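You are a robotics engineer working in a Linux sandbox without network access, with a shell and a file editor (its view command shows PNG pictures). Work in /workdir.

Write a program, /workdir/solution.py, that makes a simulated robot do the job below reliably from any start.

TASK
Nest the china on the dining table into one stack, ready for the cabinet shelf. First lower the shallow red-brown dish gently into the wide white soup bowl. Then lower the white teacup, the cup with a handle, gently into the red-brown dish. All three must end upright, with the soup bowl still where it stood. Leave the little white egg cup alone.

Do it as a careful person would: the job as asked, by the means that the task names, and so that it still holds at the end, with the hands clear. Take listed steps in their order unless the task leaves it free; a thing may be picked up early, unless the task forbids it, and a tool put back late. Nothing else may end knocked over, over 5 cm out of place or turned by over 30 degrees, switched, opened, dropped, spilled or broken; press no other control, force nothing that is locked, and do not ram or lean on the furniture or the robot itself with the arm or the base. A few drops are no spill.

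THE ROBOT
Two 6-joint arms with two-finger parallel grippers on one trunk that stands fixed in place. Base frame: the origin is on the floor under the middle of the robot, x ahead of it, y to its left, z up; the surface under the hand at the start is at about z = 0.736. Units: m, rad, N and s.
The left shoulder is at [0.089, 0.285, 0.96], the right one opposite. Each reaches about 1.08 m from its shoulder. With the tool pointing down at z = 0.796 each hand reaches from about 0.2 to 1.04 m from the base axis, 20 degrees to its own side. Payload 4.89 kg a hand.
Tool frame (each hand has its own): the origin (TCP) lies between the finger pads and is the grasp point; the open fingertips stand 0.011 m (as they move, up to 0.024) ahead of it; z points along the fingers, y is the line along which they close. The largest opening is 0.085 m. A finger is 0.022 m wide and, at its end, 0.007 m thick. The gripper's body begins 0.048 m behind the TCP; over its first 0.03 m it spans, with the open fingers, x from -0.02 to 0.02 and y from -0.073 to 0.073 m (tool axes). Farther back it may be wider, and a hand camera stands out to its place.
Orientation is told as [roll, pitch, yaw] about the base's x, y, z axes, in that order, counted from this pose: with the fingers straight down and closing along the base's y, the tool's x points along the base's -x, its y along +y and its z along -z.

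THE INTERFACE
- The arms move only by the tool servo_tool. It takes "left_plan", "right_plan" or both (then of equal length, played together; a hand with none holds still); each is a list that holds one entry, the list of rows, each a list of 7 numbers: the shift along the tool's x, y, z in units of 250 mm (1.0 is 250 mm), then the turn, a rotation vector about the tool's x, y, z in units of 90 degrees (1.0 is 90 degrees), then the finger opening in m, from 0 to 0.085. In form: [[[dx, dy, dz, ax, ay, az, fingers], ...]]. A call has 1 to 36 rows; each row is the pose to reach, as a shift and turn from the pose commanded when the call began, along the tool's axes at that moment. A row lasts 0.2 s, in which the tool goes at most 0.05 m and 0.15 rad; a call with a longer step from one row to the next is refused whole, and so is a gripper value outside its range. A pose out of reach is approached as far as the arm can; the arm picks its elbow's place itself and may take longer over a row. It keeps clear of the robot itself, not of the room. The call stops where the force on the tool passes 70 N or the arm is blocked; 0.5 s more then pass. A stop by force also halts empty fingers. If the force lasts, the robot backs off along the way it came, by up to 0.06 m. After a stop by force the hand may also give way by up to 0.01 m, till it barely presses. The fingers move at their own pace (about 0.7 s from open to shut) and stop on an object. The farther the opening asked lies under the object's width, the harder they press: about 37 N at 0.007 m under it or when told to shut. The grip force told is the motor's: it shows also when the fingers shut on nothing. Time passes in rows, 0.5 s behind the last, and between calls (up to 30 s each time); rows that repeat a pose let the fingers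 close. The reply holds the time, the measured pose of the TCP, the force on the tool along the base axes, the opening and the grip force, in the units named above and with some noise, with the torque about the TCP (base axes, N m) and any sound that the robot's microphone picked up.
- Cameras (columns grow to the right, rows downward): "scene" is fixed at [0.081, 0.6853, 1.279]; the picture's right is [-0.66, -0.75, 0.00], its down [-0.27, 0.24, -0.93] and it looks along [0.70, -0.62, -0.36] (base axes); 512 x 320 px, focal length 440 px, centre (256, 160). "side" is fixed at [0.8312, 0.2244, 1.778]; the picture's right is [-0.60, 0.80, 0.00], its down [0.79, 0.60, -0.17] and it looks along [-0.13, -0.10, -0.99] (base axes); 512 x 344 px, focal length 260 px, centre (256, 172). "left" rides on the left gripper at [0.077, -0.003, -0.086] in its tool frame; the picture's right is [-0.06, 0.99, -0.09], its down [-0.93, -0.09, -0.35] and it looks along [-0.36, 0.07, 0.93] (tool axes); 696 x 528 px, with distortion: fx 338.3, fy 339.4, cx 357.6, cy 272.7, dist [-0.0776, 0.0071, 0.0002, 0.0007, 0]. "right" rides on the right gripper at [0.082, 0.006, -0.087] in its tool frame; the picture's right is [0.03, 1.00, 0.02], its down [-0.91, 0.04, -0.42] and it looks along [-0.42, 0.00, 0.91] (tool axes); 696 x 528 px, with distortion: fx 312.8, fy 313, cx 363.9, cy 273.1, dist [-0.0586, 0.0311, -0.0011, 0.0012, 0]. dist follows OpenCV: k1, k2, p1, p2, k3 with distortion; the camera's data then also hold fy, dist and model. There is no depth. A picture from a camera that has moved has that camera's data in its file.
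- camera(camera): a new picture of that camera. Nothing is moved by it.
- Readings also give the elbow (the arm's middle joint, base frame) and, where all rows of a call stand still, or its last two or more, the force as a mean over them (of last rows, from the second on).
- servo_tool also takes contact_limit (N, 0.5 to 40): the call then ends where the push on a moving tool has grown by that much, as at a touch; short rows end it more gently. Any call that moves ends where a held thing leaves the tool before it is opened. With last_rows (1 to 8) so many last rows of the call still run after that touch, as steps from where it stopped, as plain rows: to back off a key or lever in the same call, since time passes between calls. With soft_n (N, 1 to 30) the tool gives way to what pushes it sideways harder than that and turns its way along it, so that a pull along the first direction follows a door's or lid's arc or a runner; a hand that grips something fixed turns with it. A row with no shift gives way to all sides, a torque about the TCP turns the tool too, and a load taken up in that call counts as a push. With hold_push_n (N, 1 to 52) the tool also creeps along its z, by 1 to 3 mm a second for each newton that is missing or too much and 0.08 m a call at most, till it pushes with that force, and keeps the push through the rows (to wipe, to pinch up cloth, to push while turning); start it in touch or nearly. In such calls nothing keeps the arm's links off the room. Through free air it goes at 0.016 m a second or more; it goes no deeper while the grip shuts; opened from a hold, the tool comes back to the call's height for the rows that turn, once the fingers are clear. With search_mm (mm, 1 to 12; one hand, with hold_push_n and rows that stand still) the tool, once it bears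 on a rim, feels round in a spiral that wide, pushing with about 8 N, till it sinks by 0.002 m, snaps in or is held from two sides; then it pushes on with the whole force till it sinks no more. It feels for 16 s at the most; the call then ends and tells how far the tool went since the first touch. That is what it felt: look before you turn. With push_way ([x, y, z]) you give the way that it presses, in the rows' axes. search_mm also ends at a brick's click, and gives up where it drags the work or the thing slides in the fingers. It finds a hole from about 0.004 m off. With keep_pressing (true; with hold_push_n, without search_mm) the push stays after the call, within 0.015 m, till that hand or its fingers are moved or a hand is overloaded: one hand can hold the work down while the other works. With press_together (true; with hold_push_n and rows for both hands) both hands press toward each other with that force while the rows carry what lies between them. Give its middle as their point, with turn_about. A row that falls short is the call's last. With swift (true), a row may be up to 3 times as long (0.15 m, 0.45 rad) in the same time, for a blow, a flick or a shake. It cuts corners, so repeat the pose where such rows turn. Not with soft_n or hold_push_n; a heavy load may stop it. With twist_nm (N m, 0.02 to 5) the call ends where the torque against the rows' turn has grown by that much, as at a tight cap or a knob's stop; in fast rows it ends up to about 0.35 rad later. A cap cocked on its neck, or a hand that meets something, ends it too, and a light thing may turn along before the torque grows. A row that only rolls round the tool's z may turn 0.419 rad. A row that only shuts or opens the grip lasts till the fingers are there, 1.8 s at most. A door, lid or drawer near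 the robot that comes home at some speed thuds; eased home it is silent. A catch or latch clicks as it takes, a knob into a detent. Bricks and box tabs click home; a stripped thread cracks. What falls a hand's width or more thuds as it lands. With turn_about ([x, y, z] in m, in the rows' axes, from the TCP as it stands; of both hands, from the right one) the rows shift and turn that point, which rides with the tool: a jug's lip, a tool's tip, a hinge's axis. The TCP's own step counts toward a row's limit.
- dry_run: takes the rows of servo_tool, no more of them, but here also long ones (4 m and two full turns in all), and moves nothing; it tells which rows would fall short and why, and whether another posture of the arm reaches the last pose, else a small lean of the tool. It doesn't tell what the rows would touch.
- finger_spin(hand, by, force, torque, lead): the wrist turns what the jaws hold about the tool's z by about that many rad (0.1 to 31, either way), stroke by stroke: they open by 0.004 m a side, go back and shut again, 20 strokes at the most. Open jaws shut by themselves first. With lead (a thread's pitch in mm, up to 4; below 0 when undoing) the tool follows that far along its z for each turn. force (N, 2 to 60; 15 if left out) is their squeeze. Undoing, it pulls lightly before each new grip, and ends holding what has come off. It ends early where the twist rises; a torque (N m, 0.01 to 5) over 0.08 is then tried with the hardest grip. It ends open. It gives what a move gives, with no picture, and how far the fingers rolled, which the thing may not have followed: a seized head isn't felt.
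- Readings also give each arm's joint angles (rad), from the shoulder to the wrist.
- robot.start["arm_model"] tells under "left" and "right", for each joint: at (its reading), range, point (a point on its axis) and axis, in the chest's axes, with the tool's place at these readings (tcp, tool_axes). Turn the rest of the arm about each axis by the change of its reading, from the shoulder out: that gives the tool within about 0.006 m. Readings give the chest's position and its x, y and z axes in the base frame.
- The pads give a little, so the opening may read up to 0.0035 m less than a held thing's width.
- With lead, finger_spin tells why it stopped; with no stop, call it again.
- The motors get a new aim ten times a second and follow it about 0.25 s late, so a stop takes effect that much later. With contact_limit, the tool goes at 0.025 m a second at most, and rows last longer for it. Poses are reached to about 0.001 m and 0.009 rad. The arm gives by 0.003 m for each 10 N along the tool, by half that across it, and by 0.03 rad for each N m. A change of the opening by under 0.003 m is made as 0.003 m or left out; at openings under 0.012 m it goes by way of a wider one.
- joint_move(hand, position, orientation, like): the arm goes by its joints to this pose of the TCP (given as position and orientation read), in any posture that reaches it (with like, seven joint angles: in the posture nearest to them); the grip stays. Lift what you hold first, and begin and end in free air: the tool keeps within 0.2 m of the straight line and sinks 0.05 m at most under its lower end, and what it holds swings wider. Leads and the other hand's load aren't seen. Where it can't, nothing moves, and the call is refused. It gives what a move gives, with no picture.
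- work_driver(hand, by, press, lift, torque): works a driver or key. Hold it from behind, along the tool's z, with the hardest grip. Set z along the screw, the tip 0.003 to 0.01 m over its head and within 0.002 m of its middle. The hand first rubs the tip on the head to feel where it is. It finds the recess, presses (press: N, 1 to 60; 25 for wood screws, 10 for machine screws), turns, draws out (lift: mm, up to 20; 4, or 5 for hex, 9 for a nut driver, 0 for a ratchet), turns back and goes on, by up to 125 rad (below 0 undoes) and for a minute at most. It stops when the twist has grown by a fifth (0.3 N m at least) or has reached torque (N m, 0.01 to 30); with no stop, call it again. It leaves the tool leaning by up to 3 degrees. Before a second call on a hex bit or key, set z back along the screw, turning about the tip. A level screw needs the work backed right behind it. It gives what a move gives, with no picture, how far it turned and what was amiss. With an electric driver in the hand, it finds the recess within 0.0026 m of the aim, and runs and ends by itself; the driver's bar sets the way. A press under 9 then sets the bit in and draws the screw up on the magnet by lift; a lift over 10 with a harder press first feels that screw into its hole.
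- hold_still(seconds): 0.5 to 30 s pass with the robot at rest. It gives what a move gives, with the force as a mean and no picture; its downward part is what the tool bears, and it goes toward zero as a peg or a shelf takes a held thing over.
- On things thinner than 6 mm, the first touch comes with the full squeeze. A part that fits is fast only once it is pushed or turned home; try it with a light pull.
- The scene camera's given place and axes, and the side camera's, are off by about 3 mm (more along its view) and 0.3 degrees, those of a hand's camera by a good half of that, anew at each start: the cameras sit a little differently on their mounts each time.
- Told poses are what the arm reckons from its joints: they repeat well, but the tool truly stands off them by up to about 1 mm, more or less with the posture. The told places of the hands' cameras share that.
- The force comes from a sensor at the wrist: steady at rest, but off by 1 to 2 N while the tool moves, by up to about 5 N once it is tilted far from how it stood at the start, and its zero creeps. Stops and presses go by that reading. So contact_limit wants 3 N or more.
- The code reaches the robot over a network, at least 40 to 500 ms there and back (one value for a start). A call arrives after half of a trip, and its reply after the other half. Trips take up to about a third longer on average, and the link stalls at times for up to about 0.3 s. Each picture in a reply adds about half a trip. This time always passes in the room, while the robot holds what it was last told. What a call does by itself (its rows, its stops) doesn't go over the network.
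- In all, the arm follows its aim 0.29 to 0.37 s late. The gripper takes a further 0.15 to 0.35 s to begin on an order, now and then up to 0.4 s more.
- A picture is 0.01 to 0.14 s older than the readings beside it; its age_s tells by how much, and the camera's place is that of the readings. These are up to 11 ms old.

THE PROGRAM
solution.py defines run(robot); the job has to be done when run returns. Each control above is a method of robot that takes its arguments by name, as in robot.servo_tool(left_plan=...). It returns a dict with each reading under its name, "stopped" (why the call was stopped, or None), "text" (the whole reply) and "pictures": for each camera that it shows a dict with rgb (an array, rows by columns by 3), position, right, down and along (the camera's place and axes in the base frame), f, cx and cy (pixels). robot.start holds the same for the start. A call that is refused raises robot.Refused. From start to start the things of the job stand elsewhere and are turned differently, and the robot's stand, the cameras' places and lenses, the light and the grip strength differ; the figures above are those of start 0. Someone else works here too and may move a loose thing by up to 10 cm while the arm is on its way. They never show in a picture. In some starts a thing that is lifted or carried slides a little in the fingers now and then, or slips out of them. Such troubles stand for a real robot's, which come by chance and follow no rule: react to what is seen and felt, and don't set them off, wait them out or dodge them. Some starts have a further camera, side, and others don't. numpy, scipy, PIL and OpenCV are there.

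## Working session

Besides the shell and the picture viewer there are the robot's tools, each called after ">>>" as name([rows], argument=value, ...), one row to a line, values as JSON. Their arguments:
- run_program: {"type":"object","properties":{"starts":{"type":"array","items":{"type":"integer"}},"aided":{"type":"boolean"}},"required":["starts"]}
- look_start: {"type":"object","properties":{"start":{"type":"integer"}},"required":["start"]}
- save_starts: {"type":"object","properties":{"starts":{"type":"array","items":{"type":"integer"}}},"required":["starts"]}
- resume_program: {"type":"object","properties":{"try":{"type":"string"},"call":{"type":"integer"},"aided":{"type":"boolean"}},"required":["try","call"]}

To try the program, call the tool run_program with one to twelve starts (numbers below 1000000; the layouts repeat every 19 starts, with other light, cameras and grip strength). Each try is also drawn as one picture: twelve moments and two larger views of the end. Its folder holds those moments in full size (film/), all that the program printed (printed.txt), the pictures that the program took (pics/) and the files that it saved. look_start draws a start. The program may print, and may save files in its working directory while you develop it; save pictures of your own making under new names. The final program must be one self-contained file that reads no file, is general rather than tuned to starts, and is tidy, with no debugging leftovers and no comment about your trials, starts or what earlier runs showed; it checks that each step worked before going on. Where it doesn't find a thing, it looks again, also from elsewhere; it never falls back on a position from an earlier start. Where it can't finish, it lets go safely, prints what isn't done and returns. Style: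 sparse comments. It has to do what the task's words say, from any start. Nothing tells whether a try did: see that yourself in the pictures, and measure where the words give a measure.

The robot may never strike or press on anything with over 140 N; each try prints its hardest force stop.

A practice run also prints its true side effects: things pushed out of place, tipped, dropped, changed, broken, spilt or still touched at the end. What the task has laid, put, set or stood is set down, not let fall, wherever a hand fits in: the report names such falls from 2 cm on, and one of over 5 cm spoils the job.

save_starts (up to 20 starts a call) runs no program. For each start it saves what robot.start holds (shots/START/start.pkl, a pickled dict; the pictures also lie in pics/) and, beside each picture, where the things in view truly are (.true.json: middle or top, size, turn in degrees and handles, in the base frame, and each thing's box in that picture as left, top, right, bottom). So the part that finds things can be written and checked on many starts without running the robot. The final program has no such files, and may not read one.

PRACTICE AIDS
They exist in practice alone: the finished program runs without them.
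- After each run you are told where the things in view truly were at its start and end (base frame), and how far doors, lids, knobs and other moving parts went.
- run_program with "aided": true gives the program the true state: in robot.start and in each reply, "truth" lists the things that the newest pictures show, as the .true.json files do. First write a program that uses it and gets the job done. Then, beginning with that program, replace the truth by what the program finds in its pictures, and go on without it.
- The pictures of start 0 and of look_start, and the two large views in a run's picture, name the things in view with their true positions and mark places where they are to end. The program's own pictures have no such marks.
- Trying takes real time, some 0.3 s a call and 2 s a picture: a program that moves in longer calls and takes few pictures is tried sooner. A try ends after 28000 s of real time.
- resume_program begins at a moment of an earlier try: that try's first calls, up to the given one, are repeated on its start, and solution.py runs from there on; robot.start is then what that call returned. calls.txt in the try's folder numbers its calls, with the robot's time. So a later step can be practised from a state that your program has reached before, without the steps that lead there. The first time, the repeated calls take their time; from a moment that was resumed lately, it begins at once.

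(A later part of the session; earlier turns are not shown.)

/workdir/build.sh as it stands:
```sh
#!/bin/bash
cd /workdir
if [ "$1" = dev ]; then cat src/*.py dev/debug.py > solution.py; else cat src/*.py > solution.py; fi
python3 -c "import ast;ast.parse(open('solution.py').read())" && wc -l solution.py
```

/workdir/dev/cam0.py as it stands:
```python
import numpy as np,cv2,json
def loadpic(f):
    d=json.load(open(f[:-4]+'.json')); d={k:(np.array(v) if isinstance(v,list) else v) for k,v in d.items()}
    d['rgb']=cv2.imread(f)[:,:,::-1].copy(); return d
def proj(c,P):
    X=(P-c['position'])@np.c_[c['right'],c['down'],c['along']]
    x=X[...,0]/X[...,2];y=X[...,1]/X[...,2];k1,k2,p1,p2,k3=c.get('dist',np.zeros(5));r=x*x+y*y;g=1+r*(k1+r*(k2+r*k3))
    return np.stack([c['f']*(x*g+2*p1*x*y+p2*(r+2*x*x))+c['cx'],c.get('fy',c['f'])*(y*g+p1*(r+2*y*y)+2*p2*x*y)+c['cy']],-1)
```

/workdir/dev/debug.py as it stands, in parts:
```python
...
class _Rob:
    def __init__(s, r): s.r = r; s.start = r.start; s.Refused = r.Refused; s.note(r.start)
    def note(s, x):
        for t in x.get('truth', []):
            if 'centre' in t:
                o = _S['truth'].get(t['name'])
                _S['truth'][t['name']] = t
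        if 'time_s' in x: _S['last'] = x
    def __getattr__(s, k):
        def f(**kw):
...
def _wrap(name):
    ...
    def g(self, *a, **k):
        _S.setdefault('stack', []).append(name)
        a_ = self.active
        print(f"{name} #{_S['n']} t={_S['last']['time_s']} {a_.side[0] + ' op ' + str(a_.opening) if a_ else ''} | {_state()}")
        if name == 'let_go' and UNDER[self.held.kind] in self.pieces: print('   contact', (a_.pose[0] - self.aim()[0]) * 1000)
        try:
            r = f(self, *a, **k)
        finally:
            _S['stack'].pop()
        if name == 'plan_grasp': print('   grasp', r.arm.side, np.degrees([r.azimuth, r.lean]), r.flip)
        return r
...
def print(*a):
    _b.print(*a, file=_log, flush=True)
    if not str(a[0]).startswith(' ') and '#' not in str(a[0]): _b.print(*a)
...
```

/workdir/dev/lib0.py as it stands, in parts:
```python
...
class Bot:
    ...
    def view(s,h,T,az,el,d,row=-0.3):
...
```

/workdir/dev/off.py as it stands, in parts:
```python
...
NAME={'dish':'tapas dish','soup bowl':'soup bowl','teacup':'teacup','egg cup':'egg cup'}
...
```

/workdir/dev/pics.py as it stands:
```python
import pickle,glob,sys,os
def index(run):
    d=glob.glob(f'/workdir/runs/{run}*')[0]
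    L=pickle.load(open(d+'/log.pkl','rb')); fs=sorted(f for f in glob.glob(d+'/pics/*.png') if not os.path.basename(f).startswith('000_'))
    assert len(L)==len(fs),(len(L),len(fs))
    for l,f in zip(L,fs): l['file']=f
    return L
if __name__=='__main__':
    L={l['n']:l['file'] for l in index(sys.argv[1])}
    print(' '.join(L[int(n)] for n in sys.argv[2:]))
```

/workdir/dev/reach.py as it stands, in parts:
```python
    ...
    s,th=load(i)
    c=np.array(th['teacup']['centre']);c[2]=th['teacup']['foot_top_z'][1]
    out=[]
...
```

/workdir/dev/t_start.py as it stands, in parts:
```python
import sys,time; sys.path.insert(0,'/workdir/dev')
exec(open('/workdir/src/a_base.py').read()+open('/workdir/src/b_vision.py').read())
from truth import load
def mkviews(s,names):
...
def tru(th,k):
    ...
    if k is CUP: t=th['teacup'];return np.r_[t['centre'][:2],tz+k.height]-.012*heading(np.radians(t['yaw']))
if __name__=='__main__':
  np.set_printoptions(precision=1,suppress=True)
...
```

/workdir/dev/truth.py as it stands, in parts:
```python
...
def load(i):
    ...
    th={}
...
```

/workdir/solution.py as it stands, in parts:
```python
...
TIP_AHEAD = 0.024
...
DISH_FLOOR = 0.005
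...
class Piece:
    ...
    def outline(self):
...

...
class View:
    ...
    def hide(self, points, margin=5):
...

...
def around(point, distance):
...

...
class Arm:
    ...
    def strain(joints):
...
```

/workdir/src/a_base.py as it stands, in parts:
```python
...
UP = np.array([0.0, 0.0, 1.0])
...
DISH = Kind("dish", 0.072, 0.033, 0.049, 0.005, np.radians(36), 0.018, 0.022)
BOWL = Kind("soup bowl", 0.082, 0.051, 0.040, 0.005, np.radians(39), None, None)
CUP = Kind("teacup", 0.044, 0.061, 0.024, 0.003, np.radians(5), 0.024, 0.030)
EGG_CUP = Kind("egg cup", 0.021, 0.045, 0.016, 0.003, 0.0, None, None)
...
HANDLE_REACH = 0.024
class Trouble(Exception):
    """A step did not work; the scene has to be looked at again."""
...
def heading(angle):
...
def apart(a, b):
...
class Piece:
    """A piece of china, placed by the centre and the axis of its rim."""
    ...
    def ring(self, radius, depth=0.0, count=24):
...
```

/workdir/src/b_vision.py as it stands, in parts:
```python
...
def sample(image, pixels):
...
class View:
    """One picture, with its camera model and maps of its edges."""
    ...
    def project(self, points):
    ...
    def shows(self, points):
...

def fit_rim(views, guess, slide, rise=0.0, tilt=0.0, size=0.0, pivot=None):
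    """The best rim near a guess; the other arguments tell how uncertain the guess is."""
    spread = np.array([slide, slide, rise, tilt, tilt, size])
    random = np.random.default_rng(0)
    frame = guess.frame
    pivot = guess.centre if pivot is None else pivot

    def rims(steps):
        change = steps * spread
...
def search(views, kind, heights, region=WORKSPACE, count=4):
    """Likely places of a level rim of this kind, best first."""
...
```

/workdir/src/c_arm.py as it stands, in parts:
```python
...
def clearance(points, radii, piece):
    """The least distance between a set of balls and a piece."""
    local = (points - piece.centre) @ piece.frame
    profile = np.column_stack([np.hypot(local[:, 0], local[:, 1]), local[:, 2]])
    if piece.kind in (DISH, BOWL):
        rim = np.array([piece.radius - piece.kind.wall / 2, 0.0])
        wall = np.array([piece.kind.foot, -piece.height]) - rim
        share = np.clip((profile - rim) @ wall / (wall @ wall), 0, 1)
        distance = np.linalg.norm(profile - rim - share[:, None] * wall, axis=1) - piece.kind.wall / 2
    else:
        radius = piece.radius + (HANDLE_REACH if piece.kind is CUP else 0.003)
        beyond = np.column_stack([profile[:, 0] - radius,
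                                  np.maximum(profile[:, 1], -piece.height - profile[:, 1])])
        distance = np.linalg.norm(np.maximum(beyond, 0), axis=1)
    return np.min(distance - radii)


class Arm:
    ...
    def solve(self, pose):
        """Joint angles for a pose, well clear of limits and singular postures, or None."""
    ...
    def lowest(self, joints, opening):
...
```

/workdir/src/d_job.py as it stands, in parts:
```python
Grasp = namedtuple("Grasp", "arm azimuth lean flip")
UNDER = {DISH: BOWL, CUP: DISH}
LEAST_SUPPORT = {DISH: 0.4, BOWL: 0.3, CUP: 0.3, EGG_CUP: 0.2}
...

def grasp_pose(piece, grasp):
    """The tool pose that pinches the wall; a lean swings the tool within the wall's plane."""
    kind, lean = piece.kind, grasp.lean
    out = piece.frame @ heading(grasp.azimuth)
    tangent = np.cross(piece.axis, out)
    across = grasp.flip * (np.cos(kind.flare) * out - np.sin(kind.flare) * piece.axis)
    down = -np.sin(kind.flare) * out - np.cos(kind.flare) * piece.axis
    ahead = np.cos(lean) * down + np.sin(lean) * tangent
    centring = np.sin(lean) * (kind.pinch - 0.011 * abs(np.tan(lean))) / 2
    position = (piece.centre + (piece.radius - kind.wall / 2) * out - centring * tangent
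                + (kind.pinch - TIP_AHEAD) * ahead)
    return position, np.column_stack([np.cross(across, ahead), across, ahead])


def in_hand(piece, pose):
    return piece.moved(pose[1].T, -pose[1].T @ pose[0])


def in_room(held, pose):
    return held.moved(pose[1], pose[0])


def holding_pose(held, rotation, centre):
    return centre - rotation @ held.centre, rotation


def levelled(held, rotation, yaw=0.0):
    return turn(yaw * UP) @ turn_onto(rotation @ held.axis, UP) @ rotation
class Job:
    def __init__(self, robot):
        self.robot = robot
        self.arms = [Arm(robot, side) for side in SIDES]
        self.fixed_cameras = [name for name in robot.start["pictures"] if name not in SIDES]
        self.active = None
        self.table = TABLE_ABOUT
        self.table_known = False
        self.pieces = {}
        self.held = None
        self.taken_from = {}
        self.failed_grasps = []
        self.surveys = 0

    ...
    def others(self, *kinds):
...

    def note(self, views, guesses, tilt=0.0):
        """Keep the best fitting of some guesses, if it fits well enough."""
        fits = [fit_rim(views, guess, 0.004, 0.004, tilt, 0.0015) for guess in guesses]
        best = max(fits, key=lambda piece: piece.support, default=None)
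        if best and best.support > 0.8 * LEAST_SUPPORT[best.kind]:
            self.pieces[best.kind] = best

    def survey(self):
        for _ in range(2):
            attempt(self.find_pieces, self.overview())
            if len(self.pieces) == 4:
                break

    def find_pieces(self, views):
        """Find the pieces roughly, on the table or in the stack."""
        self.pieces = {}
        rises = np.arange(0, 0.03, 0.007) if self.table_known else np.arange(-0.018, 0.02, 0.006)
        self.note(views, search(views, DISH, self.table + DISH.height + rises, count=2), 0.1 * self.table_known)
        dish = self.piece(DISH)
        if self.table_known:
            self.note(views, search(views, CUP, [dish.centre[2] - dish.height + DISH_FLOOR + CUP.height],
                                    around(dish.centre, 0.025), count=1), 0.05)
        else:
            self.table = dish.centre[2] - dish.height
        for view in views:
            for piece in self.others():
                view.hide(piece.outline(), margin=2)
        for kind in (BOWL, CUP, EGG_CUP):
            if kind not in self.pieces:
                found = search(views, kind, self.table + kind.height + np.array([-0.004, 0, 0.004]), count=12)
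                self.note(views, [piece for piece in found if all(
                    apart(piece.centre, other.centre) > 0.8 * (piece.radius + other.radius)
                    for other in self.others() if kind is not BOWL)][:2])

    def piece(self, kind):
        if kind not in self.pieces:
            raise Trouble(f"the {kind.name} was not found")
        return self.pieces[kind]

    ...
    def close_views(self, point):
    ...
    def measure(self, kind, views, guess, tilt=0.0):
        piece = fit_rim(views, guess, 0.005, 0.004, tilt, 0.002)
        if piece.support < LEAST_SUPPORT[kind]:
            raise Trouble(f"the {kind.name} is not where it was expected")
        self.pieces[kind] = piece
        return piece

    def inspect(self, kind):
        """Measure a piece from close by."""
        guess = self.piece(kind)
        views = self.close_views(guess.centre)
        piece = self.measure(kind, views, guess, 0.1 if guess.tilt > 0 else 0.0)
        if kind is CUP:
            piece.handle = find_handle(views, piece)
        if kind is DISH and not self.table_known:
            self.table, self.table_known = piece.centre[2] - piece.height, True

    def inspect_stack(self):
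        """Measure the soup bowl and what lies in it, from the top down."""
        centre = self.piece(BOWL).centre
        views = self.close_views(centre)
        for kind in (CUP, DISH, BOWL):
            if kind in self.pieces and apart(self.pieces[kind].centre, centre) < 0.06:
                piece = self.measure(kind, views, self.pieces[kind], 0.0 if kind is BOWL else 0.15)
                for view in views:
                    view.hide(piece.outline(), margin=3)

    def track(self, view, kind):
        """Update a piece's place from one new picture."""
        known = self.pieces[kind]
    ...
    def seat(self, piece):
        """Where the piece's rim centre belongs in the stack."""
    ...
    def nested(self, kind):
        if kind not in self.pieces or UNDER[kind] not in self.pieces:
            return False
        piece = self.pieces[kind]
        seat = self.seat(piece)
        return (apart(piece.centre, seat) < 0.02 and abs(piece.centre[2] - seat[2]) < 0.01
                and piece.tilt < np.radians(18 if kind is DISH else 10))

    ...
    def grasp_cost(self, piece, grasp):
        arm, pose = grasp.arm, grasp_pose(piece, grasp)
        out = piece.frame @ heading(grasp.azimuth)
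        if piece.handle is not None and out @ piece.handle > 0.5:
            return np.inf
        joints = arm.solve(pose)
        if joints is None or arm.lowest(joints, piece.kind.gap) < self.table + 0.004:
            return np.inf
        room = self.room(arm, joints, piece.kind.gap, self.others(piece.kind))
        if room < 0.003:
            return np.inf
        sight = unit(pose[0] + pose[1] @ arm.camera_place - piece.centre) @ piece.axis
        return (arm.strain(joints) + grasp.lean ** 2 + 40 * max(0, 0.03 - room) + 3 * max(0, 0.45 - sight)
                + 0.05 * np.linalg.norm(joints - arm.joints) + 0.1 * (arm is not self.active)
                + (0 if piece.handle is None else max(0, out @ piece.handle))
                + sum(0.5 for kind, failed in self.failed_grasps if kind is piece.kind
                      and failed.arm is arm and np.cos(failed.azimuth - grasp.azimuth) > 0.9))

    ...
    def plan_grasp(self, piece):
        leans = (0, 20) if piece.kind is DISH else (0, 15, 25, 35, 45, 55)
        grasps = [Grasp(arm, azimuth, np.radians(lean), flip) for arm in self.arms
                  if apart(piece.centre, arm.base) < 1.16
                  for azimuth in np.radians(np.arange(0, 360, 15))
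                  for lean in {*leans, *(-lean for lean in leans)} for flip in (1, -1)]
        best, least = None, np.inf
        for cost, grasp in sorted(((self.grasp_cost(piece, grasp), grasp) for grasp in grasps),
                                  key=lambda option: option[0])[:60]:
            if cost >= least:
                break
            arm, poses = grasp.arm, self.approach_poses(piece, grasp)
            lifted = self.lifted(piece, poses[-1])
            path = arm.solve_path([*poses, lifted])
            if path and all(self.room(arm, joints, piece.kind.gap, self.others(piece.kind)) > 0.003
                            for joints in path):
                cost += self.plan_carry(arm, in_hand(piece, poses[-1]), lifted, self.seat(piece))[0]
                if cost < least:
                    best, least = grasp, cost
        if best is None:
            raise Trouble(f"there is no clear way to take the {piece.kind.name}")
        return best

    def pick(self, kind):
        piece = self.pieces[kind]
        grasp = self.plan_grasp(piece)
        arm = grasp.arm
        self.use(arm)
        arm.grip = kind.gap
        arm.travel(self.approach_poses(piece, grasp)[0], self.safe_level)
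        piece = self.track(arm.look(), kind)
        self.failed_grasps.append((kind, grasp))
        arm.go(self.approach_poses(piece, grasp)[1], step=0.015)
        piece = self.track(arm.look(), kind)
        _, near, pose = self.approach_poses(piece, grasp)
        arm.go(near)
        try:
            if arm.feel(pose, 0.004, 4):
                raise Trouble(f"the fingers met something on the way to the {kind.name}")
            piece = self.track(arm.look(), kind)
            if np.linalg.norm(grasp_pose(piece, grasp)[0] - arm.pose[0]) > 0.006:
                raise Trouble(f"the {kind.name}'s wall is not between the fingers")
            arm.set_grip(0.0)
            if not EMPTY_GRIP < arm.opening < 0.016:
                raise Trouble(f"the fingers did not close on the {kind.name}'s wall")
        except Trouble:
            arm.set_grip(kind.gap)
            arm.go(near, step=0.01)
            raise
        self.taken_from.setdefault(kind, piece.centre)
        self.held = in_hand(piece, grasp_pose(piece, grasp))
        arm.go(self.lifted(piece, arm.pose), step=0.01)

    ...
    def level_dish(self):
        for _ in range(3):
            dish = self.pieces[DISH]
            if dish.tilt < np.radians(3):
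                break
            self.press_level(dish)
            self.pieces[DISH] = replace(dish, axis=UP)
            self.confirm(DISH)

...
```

```bash
cd /workdir && for r in runs/008*; do echo "$r: $(grep '   grasp' $r/dbg.txt | tail -1) $(grep -A2 '^let_go' $r/dbg.txt | tail -3 | sed 's/.*| tapa.*teac/teac/; s/soup.*//' | tr '\n' ' ') $(tail -1 $r/dbg.txt | sed 's/.*teac/end/; s/soup.*//')"; done; for r in runs/008*; do echo "$r: $(grep -E '^let_go|^press_level|^inspect ' $r/dbg.txt | sed -n '/^let_go/,/^inspect /p' | head -5| sed 's/ #.*| tapa//; s/teac.*soup//; s/, /,/g' | tr '\n' ';')"; done | cut -c1-330
```

```text
runs/008_start10:    grasp left [ 90. -45.] -1 teac [0.852, 0.05, 0.802] t3     contact [-0.7  0.3  4.9] teac [0.853, 0.052, 0.8] t1   end [0.853, 0.052, 0.8] t1 
runs/008_start11:    grasp left [ 90. -15.] 1 teac [0.759, 0.099, 0.807] t4     contact [ 0.2 -0.3 -1.5] teac [0.759, 0.1, 0.807] t3   end [0.759, 0.1, 0.807] t3 
runs/008_start12:    grasp left [105. -35.] -1 teac [0.815, 0.057, 0.796] t3     contact [ 0.1 -0.   1. ] teac [0.816, 0.058, 0.795] t2   end [0.816, 0.058, 0.795] t2 
runs/008_start13:    grasp left [210.   0.] -1 teac [0.758, 0.243, 0.796] t1     contact [0.5 0.  1.5] teac [0.758, 0.243, 0.795] t2   end [0.758, 0.243, 0.795] t2 
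runs/008_start14:    grasp left [210.  15.] 1 teac [0.815, 0.105, 0.799] t2     contact [0.  0.  1.3] teac [0.813, 0.104, 0.798] t3   end [0.813, 0.104, 0.798] t3 
runs/008_start15:    grasp left [225.  25.] 1 teac [0.809, 0.188, 0.8] t4     contact [0.3 0.1 4.1] teac [0.808, 0.186, 0.798] t1   end [0.808, 0.186, 0.798] t1 
runs/008_start16:    grasp left [150.   0.] 1 teac [0.786, 0.243, 0.804] t0     contact [-0.4  0.2  4.2] teac [0.785, 0.244, 0.803] t3   end [0.785, 0.244, 0.803] t3 
runs/008_start17:    grasp left [240.  45.] 1 teac [0.833, 0.126, 0.791] t2     contact [-0.2 -0.4  5.4] teac [0.831, 0.126, 0.789] t2   end [0.831, 0.126, 0.789] t2 
runs/008_start18:    grasp left [120. -35.] -1 teac [0.83, 0.032, 0.794] t3     contact [-0.5 -0.3  6.1] teac [0.828, 0.031, 0.794] t2   end [0.828, 0.031, 0.794] t2 
runs/008_start2:    grasp left [240.  45.] 1 teac [0.808, 0.09, 0.795] t4     contact [-0.1 -0.3  0.1] teac [0.809, 0.089, 0.794] t1   end [0.809, 0.089, 0.794] t1 
runs/008_start10: let_go [0.841,0.066,0.788] t4  [0.842,0.06,0.768] t0;press_level [0.845,0.053,0.781] t12  [0.843,0.058,0.768] t0;press_level [0.842,0.059,0.781] t3  [0.843,0.058,0.768] t0;inspect [0.843,0.057,0.781] t3  [0.843,0.058,0.768] t0;let_go [0.843,0.058,0.781] t1  [0.843,0.058,0.768] t0;
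runs/008_start11: let_go [0.778,0.106,0.794] t1  [0.776,0.1,0.773] t0;press_level [0.778,0.095,0.786] t7  [0.776,0.097,0.773] t0;inspect [0.776,0.097,0.786] t1  [0.776,0.097,0.773] t0;let_go [0.777,0.098,0.786] t2  [0.776,0.097,0.773] t0;
runs/008_start12: let_go [0.818,0.071,0.782] t1  [0.82,0.067,0.764] t0;press_level [0.824,0.058,0.776] t12  [0.823,0.063,0.764] t0;inspect [0.823,0.064,0.776] t2  [0.823,0.063,0.764] t0;let_go [0.823,0.064,0.776] t2  [0.823,0.063,0.764] t0;
runs/008_start13: let_go [0.757,0.226,0.784] t1  [0.759,0.23,0.764] t0;press_level [0.761,0.235,0.776] t5  [0.761,0.233,0.764] t0;inspect [0.762,0.233,0.776] t2  [0.761,0.233,0.764] t0;let_go [0.762,0.233,0.776] t2  [0.761,0.233,0.764] t0;
runs/008_start14: let_go [0.81,0.1,0.788] t0  [0.804,0.099,0.767] t0;press_level [0.799,0.1,0.78] t10  [0.804,0.1,0.767] t0;inspect [0.804,0.1,0.78] t1  [0.804,0.1,0.767] t0;let_go [0.803,0.099,0.78] t2  [0.804,0.1,0.767] t0;
runs/008_start15: let_go [0.823,0.189,0.788] t1  [0.82,0.183,0.767] t0;press_level [0.819,0.171,0.782] t14  [0.819,0.18,0.767] t0;inspect [0.819,0.179,0.779] t1  [0.819,0.18,0.767] t0;let_go [0.819,0.179,0.779] t1  [0.819,0.18,0.767] t0;
runs/008_start16: let_go [0.774,0.229,0.79] t1  [0.776,0.233,0.772] t1;press_level [0.776,0.24,0.784] t8  [0.777,0.238,0.772] t0;inspect [0.777,0.237,0.784] t3  [0.777,0.238,0.772] t0;let_go [0.777,0.237,0.784] t3  [0.777,0.238,0.772] t0;
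runs/008_start17: let_go [0.825,0.117,0.777] t1  [0.82,0.118,0.758] t0;press_level [0.818,0.122,0.77] t9  [0.821,0.12,0.758] t0;inspect [0.822,0.119,0.77] t2  [0.821,0.12,0.758] t0;let_go [0.821,0.119,0.77] t2  [0.821,0.12,0.758] t0;
runs/008_start18: let_go [0.83,0.027,0.781] t1  [0.824,0.029,0.762] t0;press_level [0.814,0.029,0.774] t12  [0.82,0.027,0.762] t0;inspect [0.82,0.027,0.774] t2  [0.82,0.027,0.762] t0;let_go [0.82,0.027,0.774] t1  [0.82,0.027,0.762] t0;
runs/008_start2: let_go [0.807,0.085,0.782] t1  [0.808,0.08,0.763] t0;press_level [0.808,0.075,0.775] t8  [0.809,0.078,0.763] t0;inspect [0.808,0.078,0.775] t1  [0.809,0.078,0.763] t0;let_go [0.808,0.078,0.775] t1  [0.809,0.078,0.763] t0;
```

```bash
cd /workdir && python3 - <<'EOF'
s=open('src/d_job.py').read()
def rep(a,b):
    global s
    assert s.count(a)==1,(a,s.count(a))
    s=s.replace(a,b)
def sub(start,end,new):
    global s
    i=s.index(start); j=s.index(end,i) if end else len(s)
    s=s[:i]+new+s[j:]
sub('    def note(self','    def survey','''    def note(self, views, guesses, tilt=0.0):
        """Keep the best fitting of some guesses, if it fits well enough."""
        fits = [fit_rim(views, guess, 0.004, 0.003, tilt, 0.02 * guess.radius) for guess in guesses]
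        fits = [piece for piece in fits if piece.support > 0.8 * LEAST_SUPPORT[piece.kind]
                and (piece.kind is not CUP or mouth_redness(views, piece) < 0.2)]
        if fits:
            self.pieces[fits[0].kind] = max(fits, key=lambda piece: piece.support)

''')
rep('''        piece = fit_rim(views, guess, 0.005, 0.004, tilt, 0.002)
        if piece.support < LEAST_SUPPORT[kind]:
            raise Trouble(f"the {kind.name} is not where it was expected")
''','''        piece = fit_rim(views, guess, 0.006, 0.004, tilt, 0.001)
        piece = fit_rim(views, replace(piece, radius=guess.radius), 0.003, 0.003, tilt / 2, 0.002)
        if piece.support < LEAST_SUPPORT[kind]:
            raise Trouble(f"the {kind.name} is not where it was expected")
''')
rep("piece.tilt < np.radians(18 if kind is DISH else 10))","piece.tilt < np.radians(25 if kind is DISH else 10))")
rep('''        for _ in range(3):
            dish = self.pieces[DISH]
            if dish.tilt < np.radians(3):''','''        for presses in range(5):
            dish = self.pieces[DISH]
            if dish.tilt < np.radians(3 + presses):''')
open('src/d_job.py','w').write(s)
v=open('src/b_vision.py').read()
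v=v.replace('''def fit_rim(''','''def mouth_redness(views, piece):
    mouth = np.vstack([piece.ring(share * piece.radius) for share in (0.3, 0.7)])
    values = [sample(view.redness, view.project(mouth)) for view in views if view.shows(mouth) > 0.9]
    return np.median(values) if values else 0.0


def fit_rim(''',1)
open('src/b_vision.py','w').write(v)
c=open('src/c_arm.py').read()
c=c.replace("radius = piece.radius + (HANDLE_REACH if piece.kind is CUP else 0.003)","radius = max(piece.radius, piece.kind.radius) + (HANDLE_REACH if piece.kind is CUP else 0.003)")
open('src/c_arm.py','w').write(c)
EOF
cat dev/truth.py; cat > /tmp/t4.py <<'EOF'
exec(open('/workdir/dev/t_start.py').read().split("if __name__")[0])
o=[]
for i in range(20):
    s,th=load(i); vs=mkviews(s,list(s['pictures']))
    o.append([mouth_redness(vs,Piece(k,tru(th,k),UP,k.radius)) for k in (DISH,BOWL,CUP)]+[mouth_redness(vs,Piece(CUP,tru(th,DISH)+[0,0,.033],UP,.044))])
print(np.round(o,2).T); print({k:v for k,v in th.items() if 'egg' in k})
EOF
python3 /tmp/t4.py
```

```text
import pickle,json,glob
def load(i):
    s=pickle.load(open(f'/workdir/shots/{i}/start.pkl','rb'))
    th={}
    for f in glob.glob(f'/workdir/shots/{i}/pics/*.true.json'):
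        for t in json.load(open(f))['things']:
            if t['name'] not in th or 'centre' in t: th[t['name']]=t
    return s,th
[[ 0.54  0.57  0.49  0.52  0.6   0.59  0.7   0.48  0.58  0.56  0.53  0.47
   0.56  0.59  0.58  0.67  0.57  0.65  0.66  0.66]
 [ 0.02  0.02  0.02  0.02  0.01  0.    0.01  0.03  0.02  0.02  0.02  0.03
   0.01  0.    0.03  0.01 -0.    0.    0.    0.  ]
 [ 0.06  0.06  0.06  0.05  0.03  0.01  0.07  0.06  0.07  0.06  0.04  0.07
   0.04  0.02  0.07  0.05  0.04  0.02  0.02  0.01]
 [ 0.52  0.51  0.4   0.39  0.55  0.57  0.52  0.46  0.46  0.43  0.43  0.4
   0.52  0.55  0.55  0.51  0.42  0.52  0.57  0.6 ]]
{}
```

```bash
cd /workdir && cat > dev/t_plan.py <<'EOF'
exec(open('/workdir/dev/off.py').read())
from truth import load
import multiprocessing as mp
class R:
    Refused=Exception
def scene(i):
    s,th=load(i); r=R(); r.start=s; j=Job(r); tz=th['teacup']['foot_top_z'][0]; j.table=tz; j.table_known=True
    for k in (DISH,BOWL,CUP,EGG_CUP):
        t=th.get(NAME[k.name])
        if not t: continue
        c=np.r_[t.get('centre',t.get('top'))[:2],tz+k.height]; h=None
        if k is CUP: h=heading(np.radians(t['yaw'])); c-=.012*h
        j.pieces[k]=Piece(k,c,UP,k.radius,handle=h)
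    if EGG_CUP not in j.pieces:
        vs=[View(p) for p in s['pictures'].values()]
        f=[p for p in search(vs,EGG_CUP,[tz+.045],count=12) if all(apart(p.centre,o.centre)>o.radius+.02 for o in j.others())]
        j.pieces[EGG_CUP]=f[0]
    j.active=j.arms[0]
    return j
def one(i):
    j=scene(i); rnd=np.random.default_rng(i+int(sys.argv[1])); base=dict(j.pieces); out=[]
    for kind in (DISH,CUP)*int(sys.argv[2]):
        j.pieces=dict(base)
        if kind is CUP: j.pieces[DISH]=replace(base[DISH],centre=j.seat(base[DISH]))
        while 1:
            p=replace(base[kind],centre=base[kind].centre+rnd.uniform(.04,.1)*heading(rnd.uniform(0,6.3)))
            if kind is CUP: p.handle=heading(rnd.uniform(0,6.3))
            if all(apart(p.centre,o.centre)>o.radius+p.radius+.005 for o in j.others(kind)) and p.centre[0]<1.11: break
        j.pieces[kind]=p; t=time.time()
        try: g=j.plan_grasp(p); res=f'{g.arm.side} lean {np.degrees(g.lean):.0f} cost {j.grasp_cost(p,g):.1f}'
        except Trouble: res='FAIL'
        nv=[]; j.use=lambda a:None
        for a in j.arms: a.travel=lambda *x:None; a.look=lambda:1
        try: nv=len(j.close_views(p.centre))
        except Trouble: nv='FAILVIEW'
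        out.append(f"{i} {kind.name} {p.centre[:2]*100} d {min(apart(p.centre,a.base) for a in j.arms):.2f} gap {min(apart(p.centre,o.centre)-o.radius-p.radius for o in j.others(kind))*1000:.0f} {res} views {nv} {time.time()-t:.1f}s")
    return out
if __name__=='__main__':
    with mp.Pool(2) as P:
        for o in P.imap(one,range(19)): print('\n'.join(o),flush=True)
EOF
time python3 dev/t_plan.py 0 3 > /tmp/plan.txt; grep -c . /tmp/plan.txt; grep FAIL /tmp/plan.txt; awk '{for(i=1;i<=NF;i++) if($i=="cost" && $(i+1)>1.5) print}' /tmp/plan.txt; grep -h "truly\|^survey" runs/00[78]*/dbg.txt | head -0; for r in runs/00[78]*; do grep -q "has moved" $r/dbg.txt && echo "$r $(grep -m1 '^survey' $r/dbg.txt | sed 's/.*|//; s/, /,/g') -> $(grep -m1 '^recover' $r/dbg.txt| sed 's/.*|//; s/, /,/g')"; done | sed 's/ t0//g; s/,0.7[0-9]*\]/]/g'
```

```text
114
5 teacup [107.4  -4.8] d 1.08 gap 72 right lean -55 cost 2.1 views 3 1.6s
10 teacup [107.6   7. ] d 1.07 gap 108 left lean -45 cost 2.3 views 3 1.0s
10 teacup [108.2   7.4] d 1.08 gap 114 left lean -55 cost 4.7 views 3 1.1s
12 teacup [105.1  -0.3] d 1.08 gap 68 right lean -55 cost 1.8 views 3 1.8s
15 teacup [109.1  10.2] d 1.08 gap 73 left lean 45 cost 2.2 views 3 1.1s
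runs/007_start10  tapa [0.48,-0.155] teac [1.029,-0.013] soup [0.842,0.06] ->  tapa [0.842,0.061] t4 teac [0.856,0.055,0.843] t9 soup [0.841,0.061]
runs/007_start2  tapa [0.47,-0.083] teac [1.096,0.319] soup [0.809,0.079] ->  tapa [0.809,0.078] t1 teac [1.096,0.319] soup [0.809,0.078]
runs/007_start3  tapa [0.406,-0.142] teac [1.039,0.34] soup [0.766,0.079] ->  tapa [0.458,-0.172] teac [1.039,0.34] soup [0.766,0.079]
runs/007_start6  tapa [0.624,0.04] teac [0.956,-0.089] soup [0.847,0.075] ->  tapa [0.676,0.016] teac [0.956,-0.089] soup [0.847,0.075]
runs/008_start11  tapa [0.426,-0.139] teac [0.981,0.38] soup [0.776,0.1] ->  tapa [0.493,-0.196] teac [0.981,0.38] soup [0.776,0.1]
runs/008_start13  tapa [0.633,0.049] teac [0.983,0.534] soup [0.759,0.229] ->  tapa [0.56,0.049] teac [0.983,0.534] soup [0.759,0.229]
runs/008_start14  tapa [0.446,-0.093] teac [1.015,0.154] soup [0.803,0.099] ->  tapa [0.521,-0.154] teac [1.015,0.154] soup [0.803,0.099]
runs/008_start16  tapa [0.468,-0.019] teac [0.875,0.554] soup [0.776,0.232] ->  tapa [0.501,0.043] teac [0.875,0.554] soup [0.776,0.232]
runs/008_start17  tapa [0.473,-0.105] teac [1.034,0.165] soup [0.82,0.118] ->  tapa [0.822,0.119] t2 teac [1.06,0.119] soup [0.821,0.12]
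runs/008_start18  tapa [0.456,-0.155] teac [1.023,0.086] soup [0.824,0.029] ->  tapa [0.51,-0.166] teac [1.023,0.086] soup [0.824,0.029]
runs/008_start2  tapa [0.47,-0.083] teac [1.096,0.319] soup [0.809,0.079] ->  tapa [0.808,0.078] t1 teac [1.104,0.37] soup [0.809,0.078]
real	1m9.019s
user	2m9.485s
sys	0m1.171s
```

```bash
cd /workdir && cat > /tmp/t5.py <<'EOF'
exec(open('/workdir/dev/t_plan.py').read().split("def one")[0])
def one(x):
    j=scene(10); j.pieces[DISH]=replace(j.pieces[DISH],centre=j.seat(j.pieces[DISH])); line=f'x {x} d {np.hypot(x-.06,.42):.3f}:'
    for h in range(0,360,45):
        p=j.pieces[CUP]=replace(j.pieces[CUP],centre=np.array([x,0.0,j.table+.061]),handle=heading(np.radians(h)))
        try: g=j.plan_grasp(p); line+=f' {g.arm.side[0]}{np.degrees(g.lean):.0f}/{j.grasp_cost(p,g):.1f}'
        except Trouble: line+=' FAIL'
    j.use=lambda a:None
    for a in j.arms: a.travel=lambda *x:None; a.look=lambda:1
    try: nv=len(j.close_views(p.centre))
    except Trouble: nv='FAILVIEW'
    return line+f' views {nv}'
with mp.Pool(2) as P: print('\n'.join(P.map(one,[1.04,1.06,1.08,1.1,1.12,1.14])))
for i in range(19):
    s,th=load(i); c=th['teacup']['centre']; print(i,c[:2],round(min(np.hypot(c[0]-.06,c[1]-y) for y in(.42,-.42)),3),round(min(np.hypot(c[0]-.089,c[1]-y) for y in(.285,-.285)),3),round(np.hypot(*c[:2]),3),end=' | ')
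EOF
python3 /tmp/t5.py
```

```text
x 1.04 d 1.066: l45/1.2 l45/1.2 l45/1.2 l45/1.2 l-45/1.6 r-45/1.5 r-45/1.6 l45/1.2 views 3
x 1.06 d 1.085: r-55/2.6 r-55/2.6 l55/3.3 l55/3.3 FAIL r-55/2.6 r-55/2.6 r-55/2.6 views 3
x 1.08 d 1.103: FAIL FAIL FAIL FAIL FAIL FAIL FAIL FAIL views 3
x 1.1 d 1.122: FAIL FAIL FAIL FAIL FAIL FAIL FAIL FAIL views 3
x 1.12 d 1.140: FAIL FAIL FAIL FAIL FAIL FAIL FAIL FAIL views 3
x 1.14 d 1.159: FAIL FAIL FAIL FAIL FAIL FAIL FAIL FAIL views 3
0 [0.998, 0.38] 0.939 0.914 1.068 | 1 [1.039, 0.13] 1.021 0.963 1.047 | 2 [1.096, 0.319] 1.041 1.008 1.141 | 3 [1.039, 0.34] 0.982 0.952 1.093 | 4 [1.002, 0.224] 0.962 0.915 1.027 | 5 [1.001, -0.029] 1.019 0.947 1.001 | 6 [0.956, -0.089] 0.955 0.889 0.96 | 7 [1.029, 0.186] 0.997 0.945 1.046 | 8 [0.998, 0.136] 0.98 0.921 1.007 | 9 [0.955, 0.42] 0.895 0.876 1.043 | 10 [1.029, -0.013] 1.051 0.979 1.029 | 11 [0.981, 0.38] 0.922 0.897 1.052 | 12 [1.006, 0.015] 1.029 0.956 1.006 | 13 [0.983, 0.534] 0.93 0.928 1.119 | 14 [1.015, 0.154] 0.991 0.935 1.027 | 15 [1.013, 0.134] 0.995 0.936 1.022 | 16 [0.875, 0.554] 0.826 0.831 1.036 | 17 [1.034, 0.165] 1.007 0.953 1.047 | 18 [1.023, 0.086] 1.019 0.955 1.027 | 
```

```bash
cd /workdir && cat > /tmp/t6.py <<'EOF'
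exec(open('/workdir/dev/t_start.py').read().split("if __name__")[0])
ims=[]
for i in (1,2,5,10,12,17,18,15):
    s,th=load(i); tz=th['teacup']['foot_top_z'][0]
    n='side' if 'side' in s['pictures'] else 'scene'
    v=View(s['pictures'][n]); xs=np.arange(1.4,0.3,-.003); ys=np.arange(0.7,-.45,-.003)
    g=np.stack([*np.meshgrid(xs,ys,indexing='ij'),np.full((len(xs),len(ys)),tz)],-1)
    im=sample(v.rgb,v.project(g))[...,::-1].astype(np.uint8).copy()
    for y in (.42,-.42): cv2.circle(im,(int((.7-y)/.003),int((1.4-.06)/.003)),int(1.085/.003),(0,0,255),1)
    c=tru(th,CUP); cv2.circle(im,(int((.7-c[1])/.003),int((1.4-c[0])/.003)),33,(255,0,0),1)
    cv2.putText(im,f'{i} {n}',(5,20),0,.6,(0,255,0),2); ims.append(im)
cv2.imwrite('/tmp/a.png',np.vstack([np.hstack(ims[:4]),np.hstack(ims[4:])]))
EOF
python3 /tmp/t6.py
```

```text
(no output)
```

View /tmp/a.png

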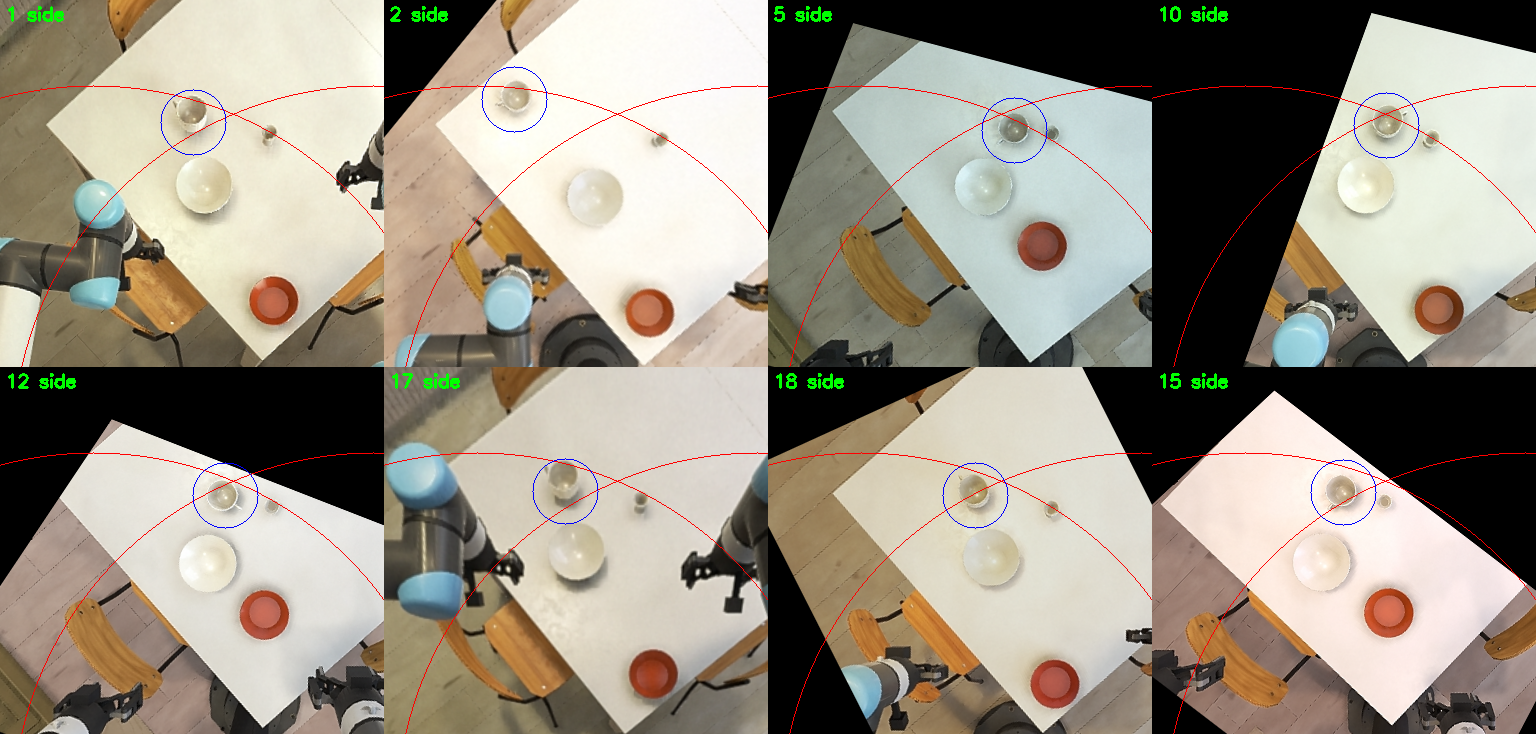

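```bash
cd /workdir && cat > /tmp/t7.py <<'EOF'
exec(open('/workdir/dev/t_plan.py').read().split("def one")[0])
j=scene(10); a=j.arms[0]
for lean in (45,55,62,70,78):
  line=f'lean {lean}:'
  for sg in (1,-1):
    best=(0,)
    for az in range(0,360,10):
        for d in np.arange(1.13,1.04,-.005):
            if d<=best[0]: break
            p=Piece(CUP,np.r_[a.base[:2],j.table+.061]+d*heading(-.39),UP,.044)
            q=a.solve(grasp_pose(p,Grasp(a,np.radians(az)-.39,np.radians(sg*lean),1)))
            if q is not None: best=(round(d,3),az,q.round(2).tolist(),round(a.lowest(q,.03)-j.table,3)); break
    line+=f' {best}'
  print(line)
print(a.points.round(3).tolist(),a.home_pose[0].round(3).tolist(),a.limits.round(2).tolist())
EOF
python3 /tmp/t7.py | sed 's/np.float64//g'
```

```text
lean 45: ((1.08), 250, [0.23, 1.54, 0.2, 2.48, 1.28, 2.71], (0.036)) ((1.075), 120, [0.28, 1.56, 0.17, 2.49, 1.8, 0.36], (0.036))
lean 55: ((1.085), 260, [0.26, 1.62, 0.16, 2.72, 1.37, 2.89], (0.037)) ((1.085), 110, [0.26, 1.63, 0.14, 2.72, 1.7, 0.2], (0.014))
lean 62: ((1.085), 250, [0.21, 1.64, 0.18, 2.86, 1.15, 2.8], (0.028)) ((1.08), 110, [0.26, 1.64, 0.2, 2.91, 1.73, 0.18], (-0.0))
lean 70: ((1.07), 260, [0.24, 1.67, 0.23, 3.11, 1.3, 2.95], (-0.01)) ((1.07), 110, [0.27, 1.7, 0.16, 3.08, 1.75, 0.16], (-0.016))
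lean 78: ((1.045), 250, [0.19, 1.71, 0.25, 3.28, 1.05, 2.93], (-0.046)) ((1.045), 110, [0.27, 1.74, 0.18, 3.28, 1.77, 0.13], (-0.047))
[[0.06, 0.42, 0.96], [0.023, 0.287, 0.96], [0.116, 0.397, 1.381], [0.48, 0.295, 1.276], [0.445, 0.173, 1.276], [0.542, 0.145, 1.176]] [0.542, 0.145, 1.034] [[-2.97, 2.97], [-1.66, 1.95], [0.03, 2.86], [-1.15, 4.76], [-2.97, 2.97], [-3.05, 3.05]]
```

```bash
cd /workdir && python3 - <<'EOF'
s=open('src/d_job.py').read()
def rep(a,b):
    global s
    assert s.count(a)==1,(a,s.count(a))
    s=s.replace(a,b)
def sub(start,end,new):
    global s
    i=s.index(start); j=s.index(end,i) if end else len(s)
    s=s[:i]+new+s[j:]
rep('"arm azimuth lean flip")','"arm azimuth lean flip skew")')
sub('def grasp_pose','def in_hand','''def grasp_pose(piece, grasp):
    """The tool pose that pinches the wall.

    A lean swings the tool within the wall's plane. A skew turns it out of that plane,
    for more reach; the piece then lines itself up as the fingers close.
    """
    kind, lean = piece.kind, grasp.lean
    on_rim = piece.centre + (piece.radius - kind.wall / 2) * piece.frame @ heading(grasp.azimuth)
    out = piece.frame @ heading(grasp.azimuth + grasp.skew)
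    tangent = np.cross(piece.axis, out)
    across = grasp.flip * (np.cos(kind.flare) * out - np.sin(kind.flare) * piece.axis)
    down = -np.sin(kind.flare) * out - np.cos(kind.flare) * piece.axis
    ahead = np.cos(lean) * down + np.sin(lean) * tangent
    centring = np.sin(lean) * (kind.pinch - 0.011 * abs(np.tan(lean))) / 2
    position = on_rim - centring * tangent + (kind.pinch - TIP_AHEAD) * ahead
    return position, np.column_stack([np.cross(across, ahead), across, ahead])


def possible_grasps(arm, piece):
    distance = apart(piece.centre, arm.base)
    leans = [0, 20, -20] if piece.kind is DISH else [0, *range(15, 56, 10), *range(-55, -14, 10)]
    skews = [0] if distance < 1.05 else [0, 12, -12, 24, -24] if distance < 1.13 else []
    return [Grasp(arm, azimuth, lean, flip, skew) for azimuth in np.radians(range(0, 360, 15))
            for lean in np.radians(leans) for flip in (1, -1) for skew in np.radians(skews)]


''')
sub('        leans = (0, 20) if piece.kind','        best, least = None','''        grasps = [grasp for arm in self.arms for grasp in possible_grasps(arm, piece)]
''')
rep('''        return (arm.strain(joints) + grasp.lean ** 2 + 40 * max(0, 0.03 - room) + 3 * max(0, 0.45 - sight)
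''','''        return (arm.strain(joints) + grasp.lean ** 2 + 3 * abs(grasp.skew)
                + 40 * max(0, 0.03 - room) + 3 * max(0, 0.45 - sight)
''')
rep("self.held = in_hand(piece, grasp_pose(piece, grasp))","self.held = in_hand(piece, grasp_pose(piece, grasp._replace(skew=0.0)))")
rep("        self.table_known = False\n","")
sub('    def find_pieces','    def piece(self','''    def find_pieces(self, views):
        """Find the pieces roughly, on the table or in the stack."""
        self.pieces = {}
        heights = self.table + DISH.height + np.arange(-0.018, 0.04, 0.007)
        self.note(views, search(views, DISH, heights, count=2), 0.1)
        dish = self.piece(DISH)
        heights = [dish.centre[2] - dish.height + DISH_FLOOR + CUP.height]
        self.note(views, search(views, CUP, heights, around(dish.centre, 0.025), count=1), 0.05)
        for view in views:
            for piece in self.others():
                view.hide(piece.outline(), margin=2)
        self.note(views, search(views, BOWL, self.table + BOWL.height + np.arange(-0.018, 0.02, 0.006), count=2))
        self.table = self.piece(BOWL).centre[2] - BOWL.height
        for kind in (CUP, EGG_CUP):
            if kind not in self.pieces:
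                found = search(views, kind, self.table + kind.height + np.array([-0.005, 0, 0.005]), count=12)
                self.note(views, [piece for piece in found if all(
                    apart(piece.centre, other.centre) > 0.8 * (piece.radius + other.radius)
                    for other in self.others())][:2])

''')
rep('''        if kind is DISH and not self.table_known:
            self.table, self.table_known = piece.centre[2] - piece.height, True
''','')
rep('''                    view.hide(piece.outline(), margin=3)

''','''                    view.hide(piece.outline(), margin=3)
        self.table = self.pieces[BOWL].centre[2] - self.pieces[BOWL].height

''')
open('src/d_job.py','w').write(s)
d=open('dev/debug.py').read()
d=d.replace("np.degrees([r.azimuth, r.lean])","np.degrees([r.azimuth, r.lean, r.skew])")
open('dev/debug.py','w').write(d)
EOF
grep -n table_known src/*.py; python3 /tmp/t5.py | head -6
cat > dev/x_skew.py <<'EOF'
_pg = possible_grasps
def possible_grasps(arm, piece):
    g = [x for x in _pg(arm, piece) if x.skew == 0]
    if piece.kind is CUP:
        g = [x._replace(skew=np.sign(x.lean) * np.radians(24)) for x in g if abs(x.lean) > 0.9]
    return g
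EOF
./build.sh dev; cat dev/x_skew.py >> solution.py; grep -n "^inspect #" runs/008_start12/dbg.txt runs/008_start10/dbg.txt runs/008_start18/dbg.txt| cut -c1-60
```

```text
x 1.04 d 1.066: l45/1.2 l45/1.2 l45/1.2 l45/1.2 l-45/1.6 r-45/1.5 r-45/1.6 l45/1.2 views 3
x 1.06 d 1.085: l45/2.5 l45/2.5 l45/2.5 l45/2.8 l-45/3.5 r-55/2.6 r-55/2.6 l45/2.5 views 3
x 1.08 d 1.103: r-55/4.4 r-55/4.4 r-55/4.9 l55/5.5 FAIL r-55/4.6 r-55/4.4 r-55/4.4 views 3
x 1.1 d 1.122: FAIL FAIL FAIL FAIL FAIL FAIL FAIL FAIL views 3
x 1.12 d 1.140: FAIL FAIL FAIL FAIL FAIL FAIL FAIL FAIL views 3
x 1.14 d 1.159: FAIL FAIL FAIL FAIL FAIL FAIL FAIL FAIL views 3
1154 solution.py
runs/008_start12/dbg.txt:12:inspect #18 t=34.4 l op 0.0851 |
runs/008_start12/dbg.txt:44:inspect #67 t=125.7 l op 0.0 | t
runs/008_start10/dbg.txt:12:inspect #18 t=38.9 l op 0.0852 |
runs/008_start10/dbg.txt:35:inspect #52 t=104.2 l op 0.0852 
runs/008_start10/dbg.txt:72:inspect #113 t=219.6 l op 0.0 | 
runs/008_start18/dbg.txt:12:inspect #18 t=42.4 l op 0.0851 |
runs/008_start18/dbg.txt:30:inspect #47 t=103.2 l op 0.0851 
runs/008_start18/dbg.txt:45:inspect #71 t=156.5 l op 0.0851 
runs/008_start18/dbg.txt:62:inspect #96 t=213.0 l op 0.0851 
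runs/008_start18/dbg.txt:94:inspect #144 t=308.3 r op 0.0 | 
```

>>> resume_program(try="008_start12", call=67, aided=true)

```text
start 12: the program crashed; ended at 126 s after 0 calls; force stops 0; side effects: none; picture: runs/009_start12/film.png
truly, at the start (base frame, m): tapas dish middle [0.669, -0.094, 0.755], turned 32.0 degrees; soup bowl top [0.82, 0.067, 0.743], turned 41.0 degrees; teacup middle [1.006, 0.015, 0.769], turned -127.0 degrees; terracotta dish top [0.669, -0.094, 0.743], turned 32.0 degrees; soup bowl middle [0.82, 0.067, 0.764], turned 41.0 degrees
truly, at the end (base frame, m): tapas dish middle [0.823, 0.064, 0.776], turned 39.0 degrees; soup bowl top [0.823, 0.063, 0.743], turned 38.0 degrees; teacup middle [1.006, 0.015, 0.769], turned -127.0 degrees; terracotta dish top [0.823, 0.064, 0.764], turned 39.0 degrees; soup bowl middle [0.823, 0.063, 0.764], turned 38.0 degrees; egg cup middle [0.983, -0.115, 0.759], turned 73.0 degrees
END 125.7 tapa [0.823, 0.064, 0.776] t2 teac [1.006, 0.015, 0.769] t0 soup [0.823, 0.063, 0.764] t0
Traceback (most recent call last):
  File "solution.py", line 1151, in run
    _run(_Rob(robot))
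    ~~~~^^^^^^^^^^^^^
  File "solution.py", line 1069, in run
    job = Job(robot)
  File "solution.py", line 616, in __init__
    self.arms = [Arm(robot, side) for side in SIDES]
                 ~~~^^^^^^^^^^^^^
  File "solution.py", line 398, in __init__
    camera = View(robot.start["pictures"][side])
                  ~~~~~~~~~~~~~~~~~~~~~~~^^^^^^
KeyError: 'right'
```

```bash
cd /workdir && python3 - <<'EOF'
d=open('dev/debug.py').read()
d=d.replace("    def __init__(s, r): s.r = r; s.start = r.start; s.Refused = r.Refused; s.note(r.start)\n","""    def __init__(s, r):
        s.r = r; s.start = dict(r.start); s.Refused = r.Refused
        if not all(c in s.start.get('pictures', {}) for c in ('left', 'right', 'scene')):
            s.start.update(r.hold_still(seconds=0.5)); s.start['pictures'] = {}
            for c in ('left', 'right', 'scene'):
                x = r.camera(camera=c); s.note(x); s.start['pictures'][c] = x['pictures'][c]
        s.note(s.start)
""")
open('dev/debug.py','w').write(d)
EOF
./build.sh dev; cat dev/x_skew.py >> solution.py
```

```text
1160 solution.py
```

>>> resume_program(try="008_start12", call=67, aided=true)

```text
start 12: the program ran to its end; ended at 707 s after 263 calls; force stops 0; side effects: none; picture: runs/010_start12/film.png
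truly, at the start (base frame, m): tapas dish middle [0.669, -0.094, 0.755], turned 32.0 degrees; soup bowl top [0.82, 0.067, 0.743], turned 41.0 degrees; teacup middle [1.006, 0.015, 0.769], turned -127.0 degrees; terracotta dish top [0.669, -0.094, 0.743], turned 32.0 degrees; soup bowl middle [0.82, 0.067, 0.764], turned 41.0 degrees
truly, at the end (base frame, m): tapas dish middle [0.823, 0.064, 0.776], turned 39.0 degrees; soup bowl top [0.823, 0.063, 0.743], turned 38.0 degrees; teacup middle [1.069, 0.008, 0.769], turned -147.0 degrees; terracotta dish top [0.823, 0.064, 0.764], turned 39.0 degrees
Trouble: the fingers met something on the way to the teacup.
Trouble: the fingers met something on the way to the teacup.
Trouble: the fingers met something on the way to the teacup.
Trouble: the fingers met something on the way to the teacup.
Trouble: the fingers met something on the way to the teacup.
Trouble: the fingers met something on the way to the teacup.
Trouble: there is no clear way to take the teacup.
Trouble: there is no clear way to take the teacup.
Not done: the teacup is not known to stand in the dish.
END 706.5 tapa [0.823, 0.064, 0.776] t2 teac [1.069, 0.008, 0.769] t0 soup [0.823, 0.063, 0.764] t0
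```

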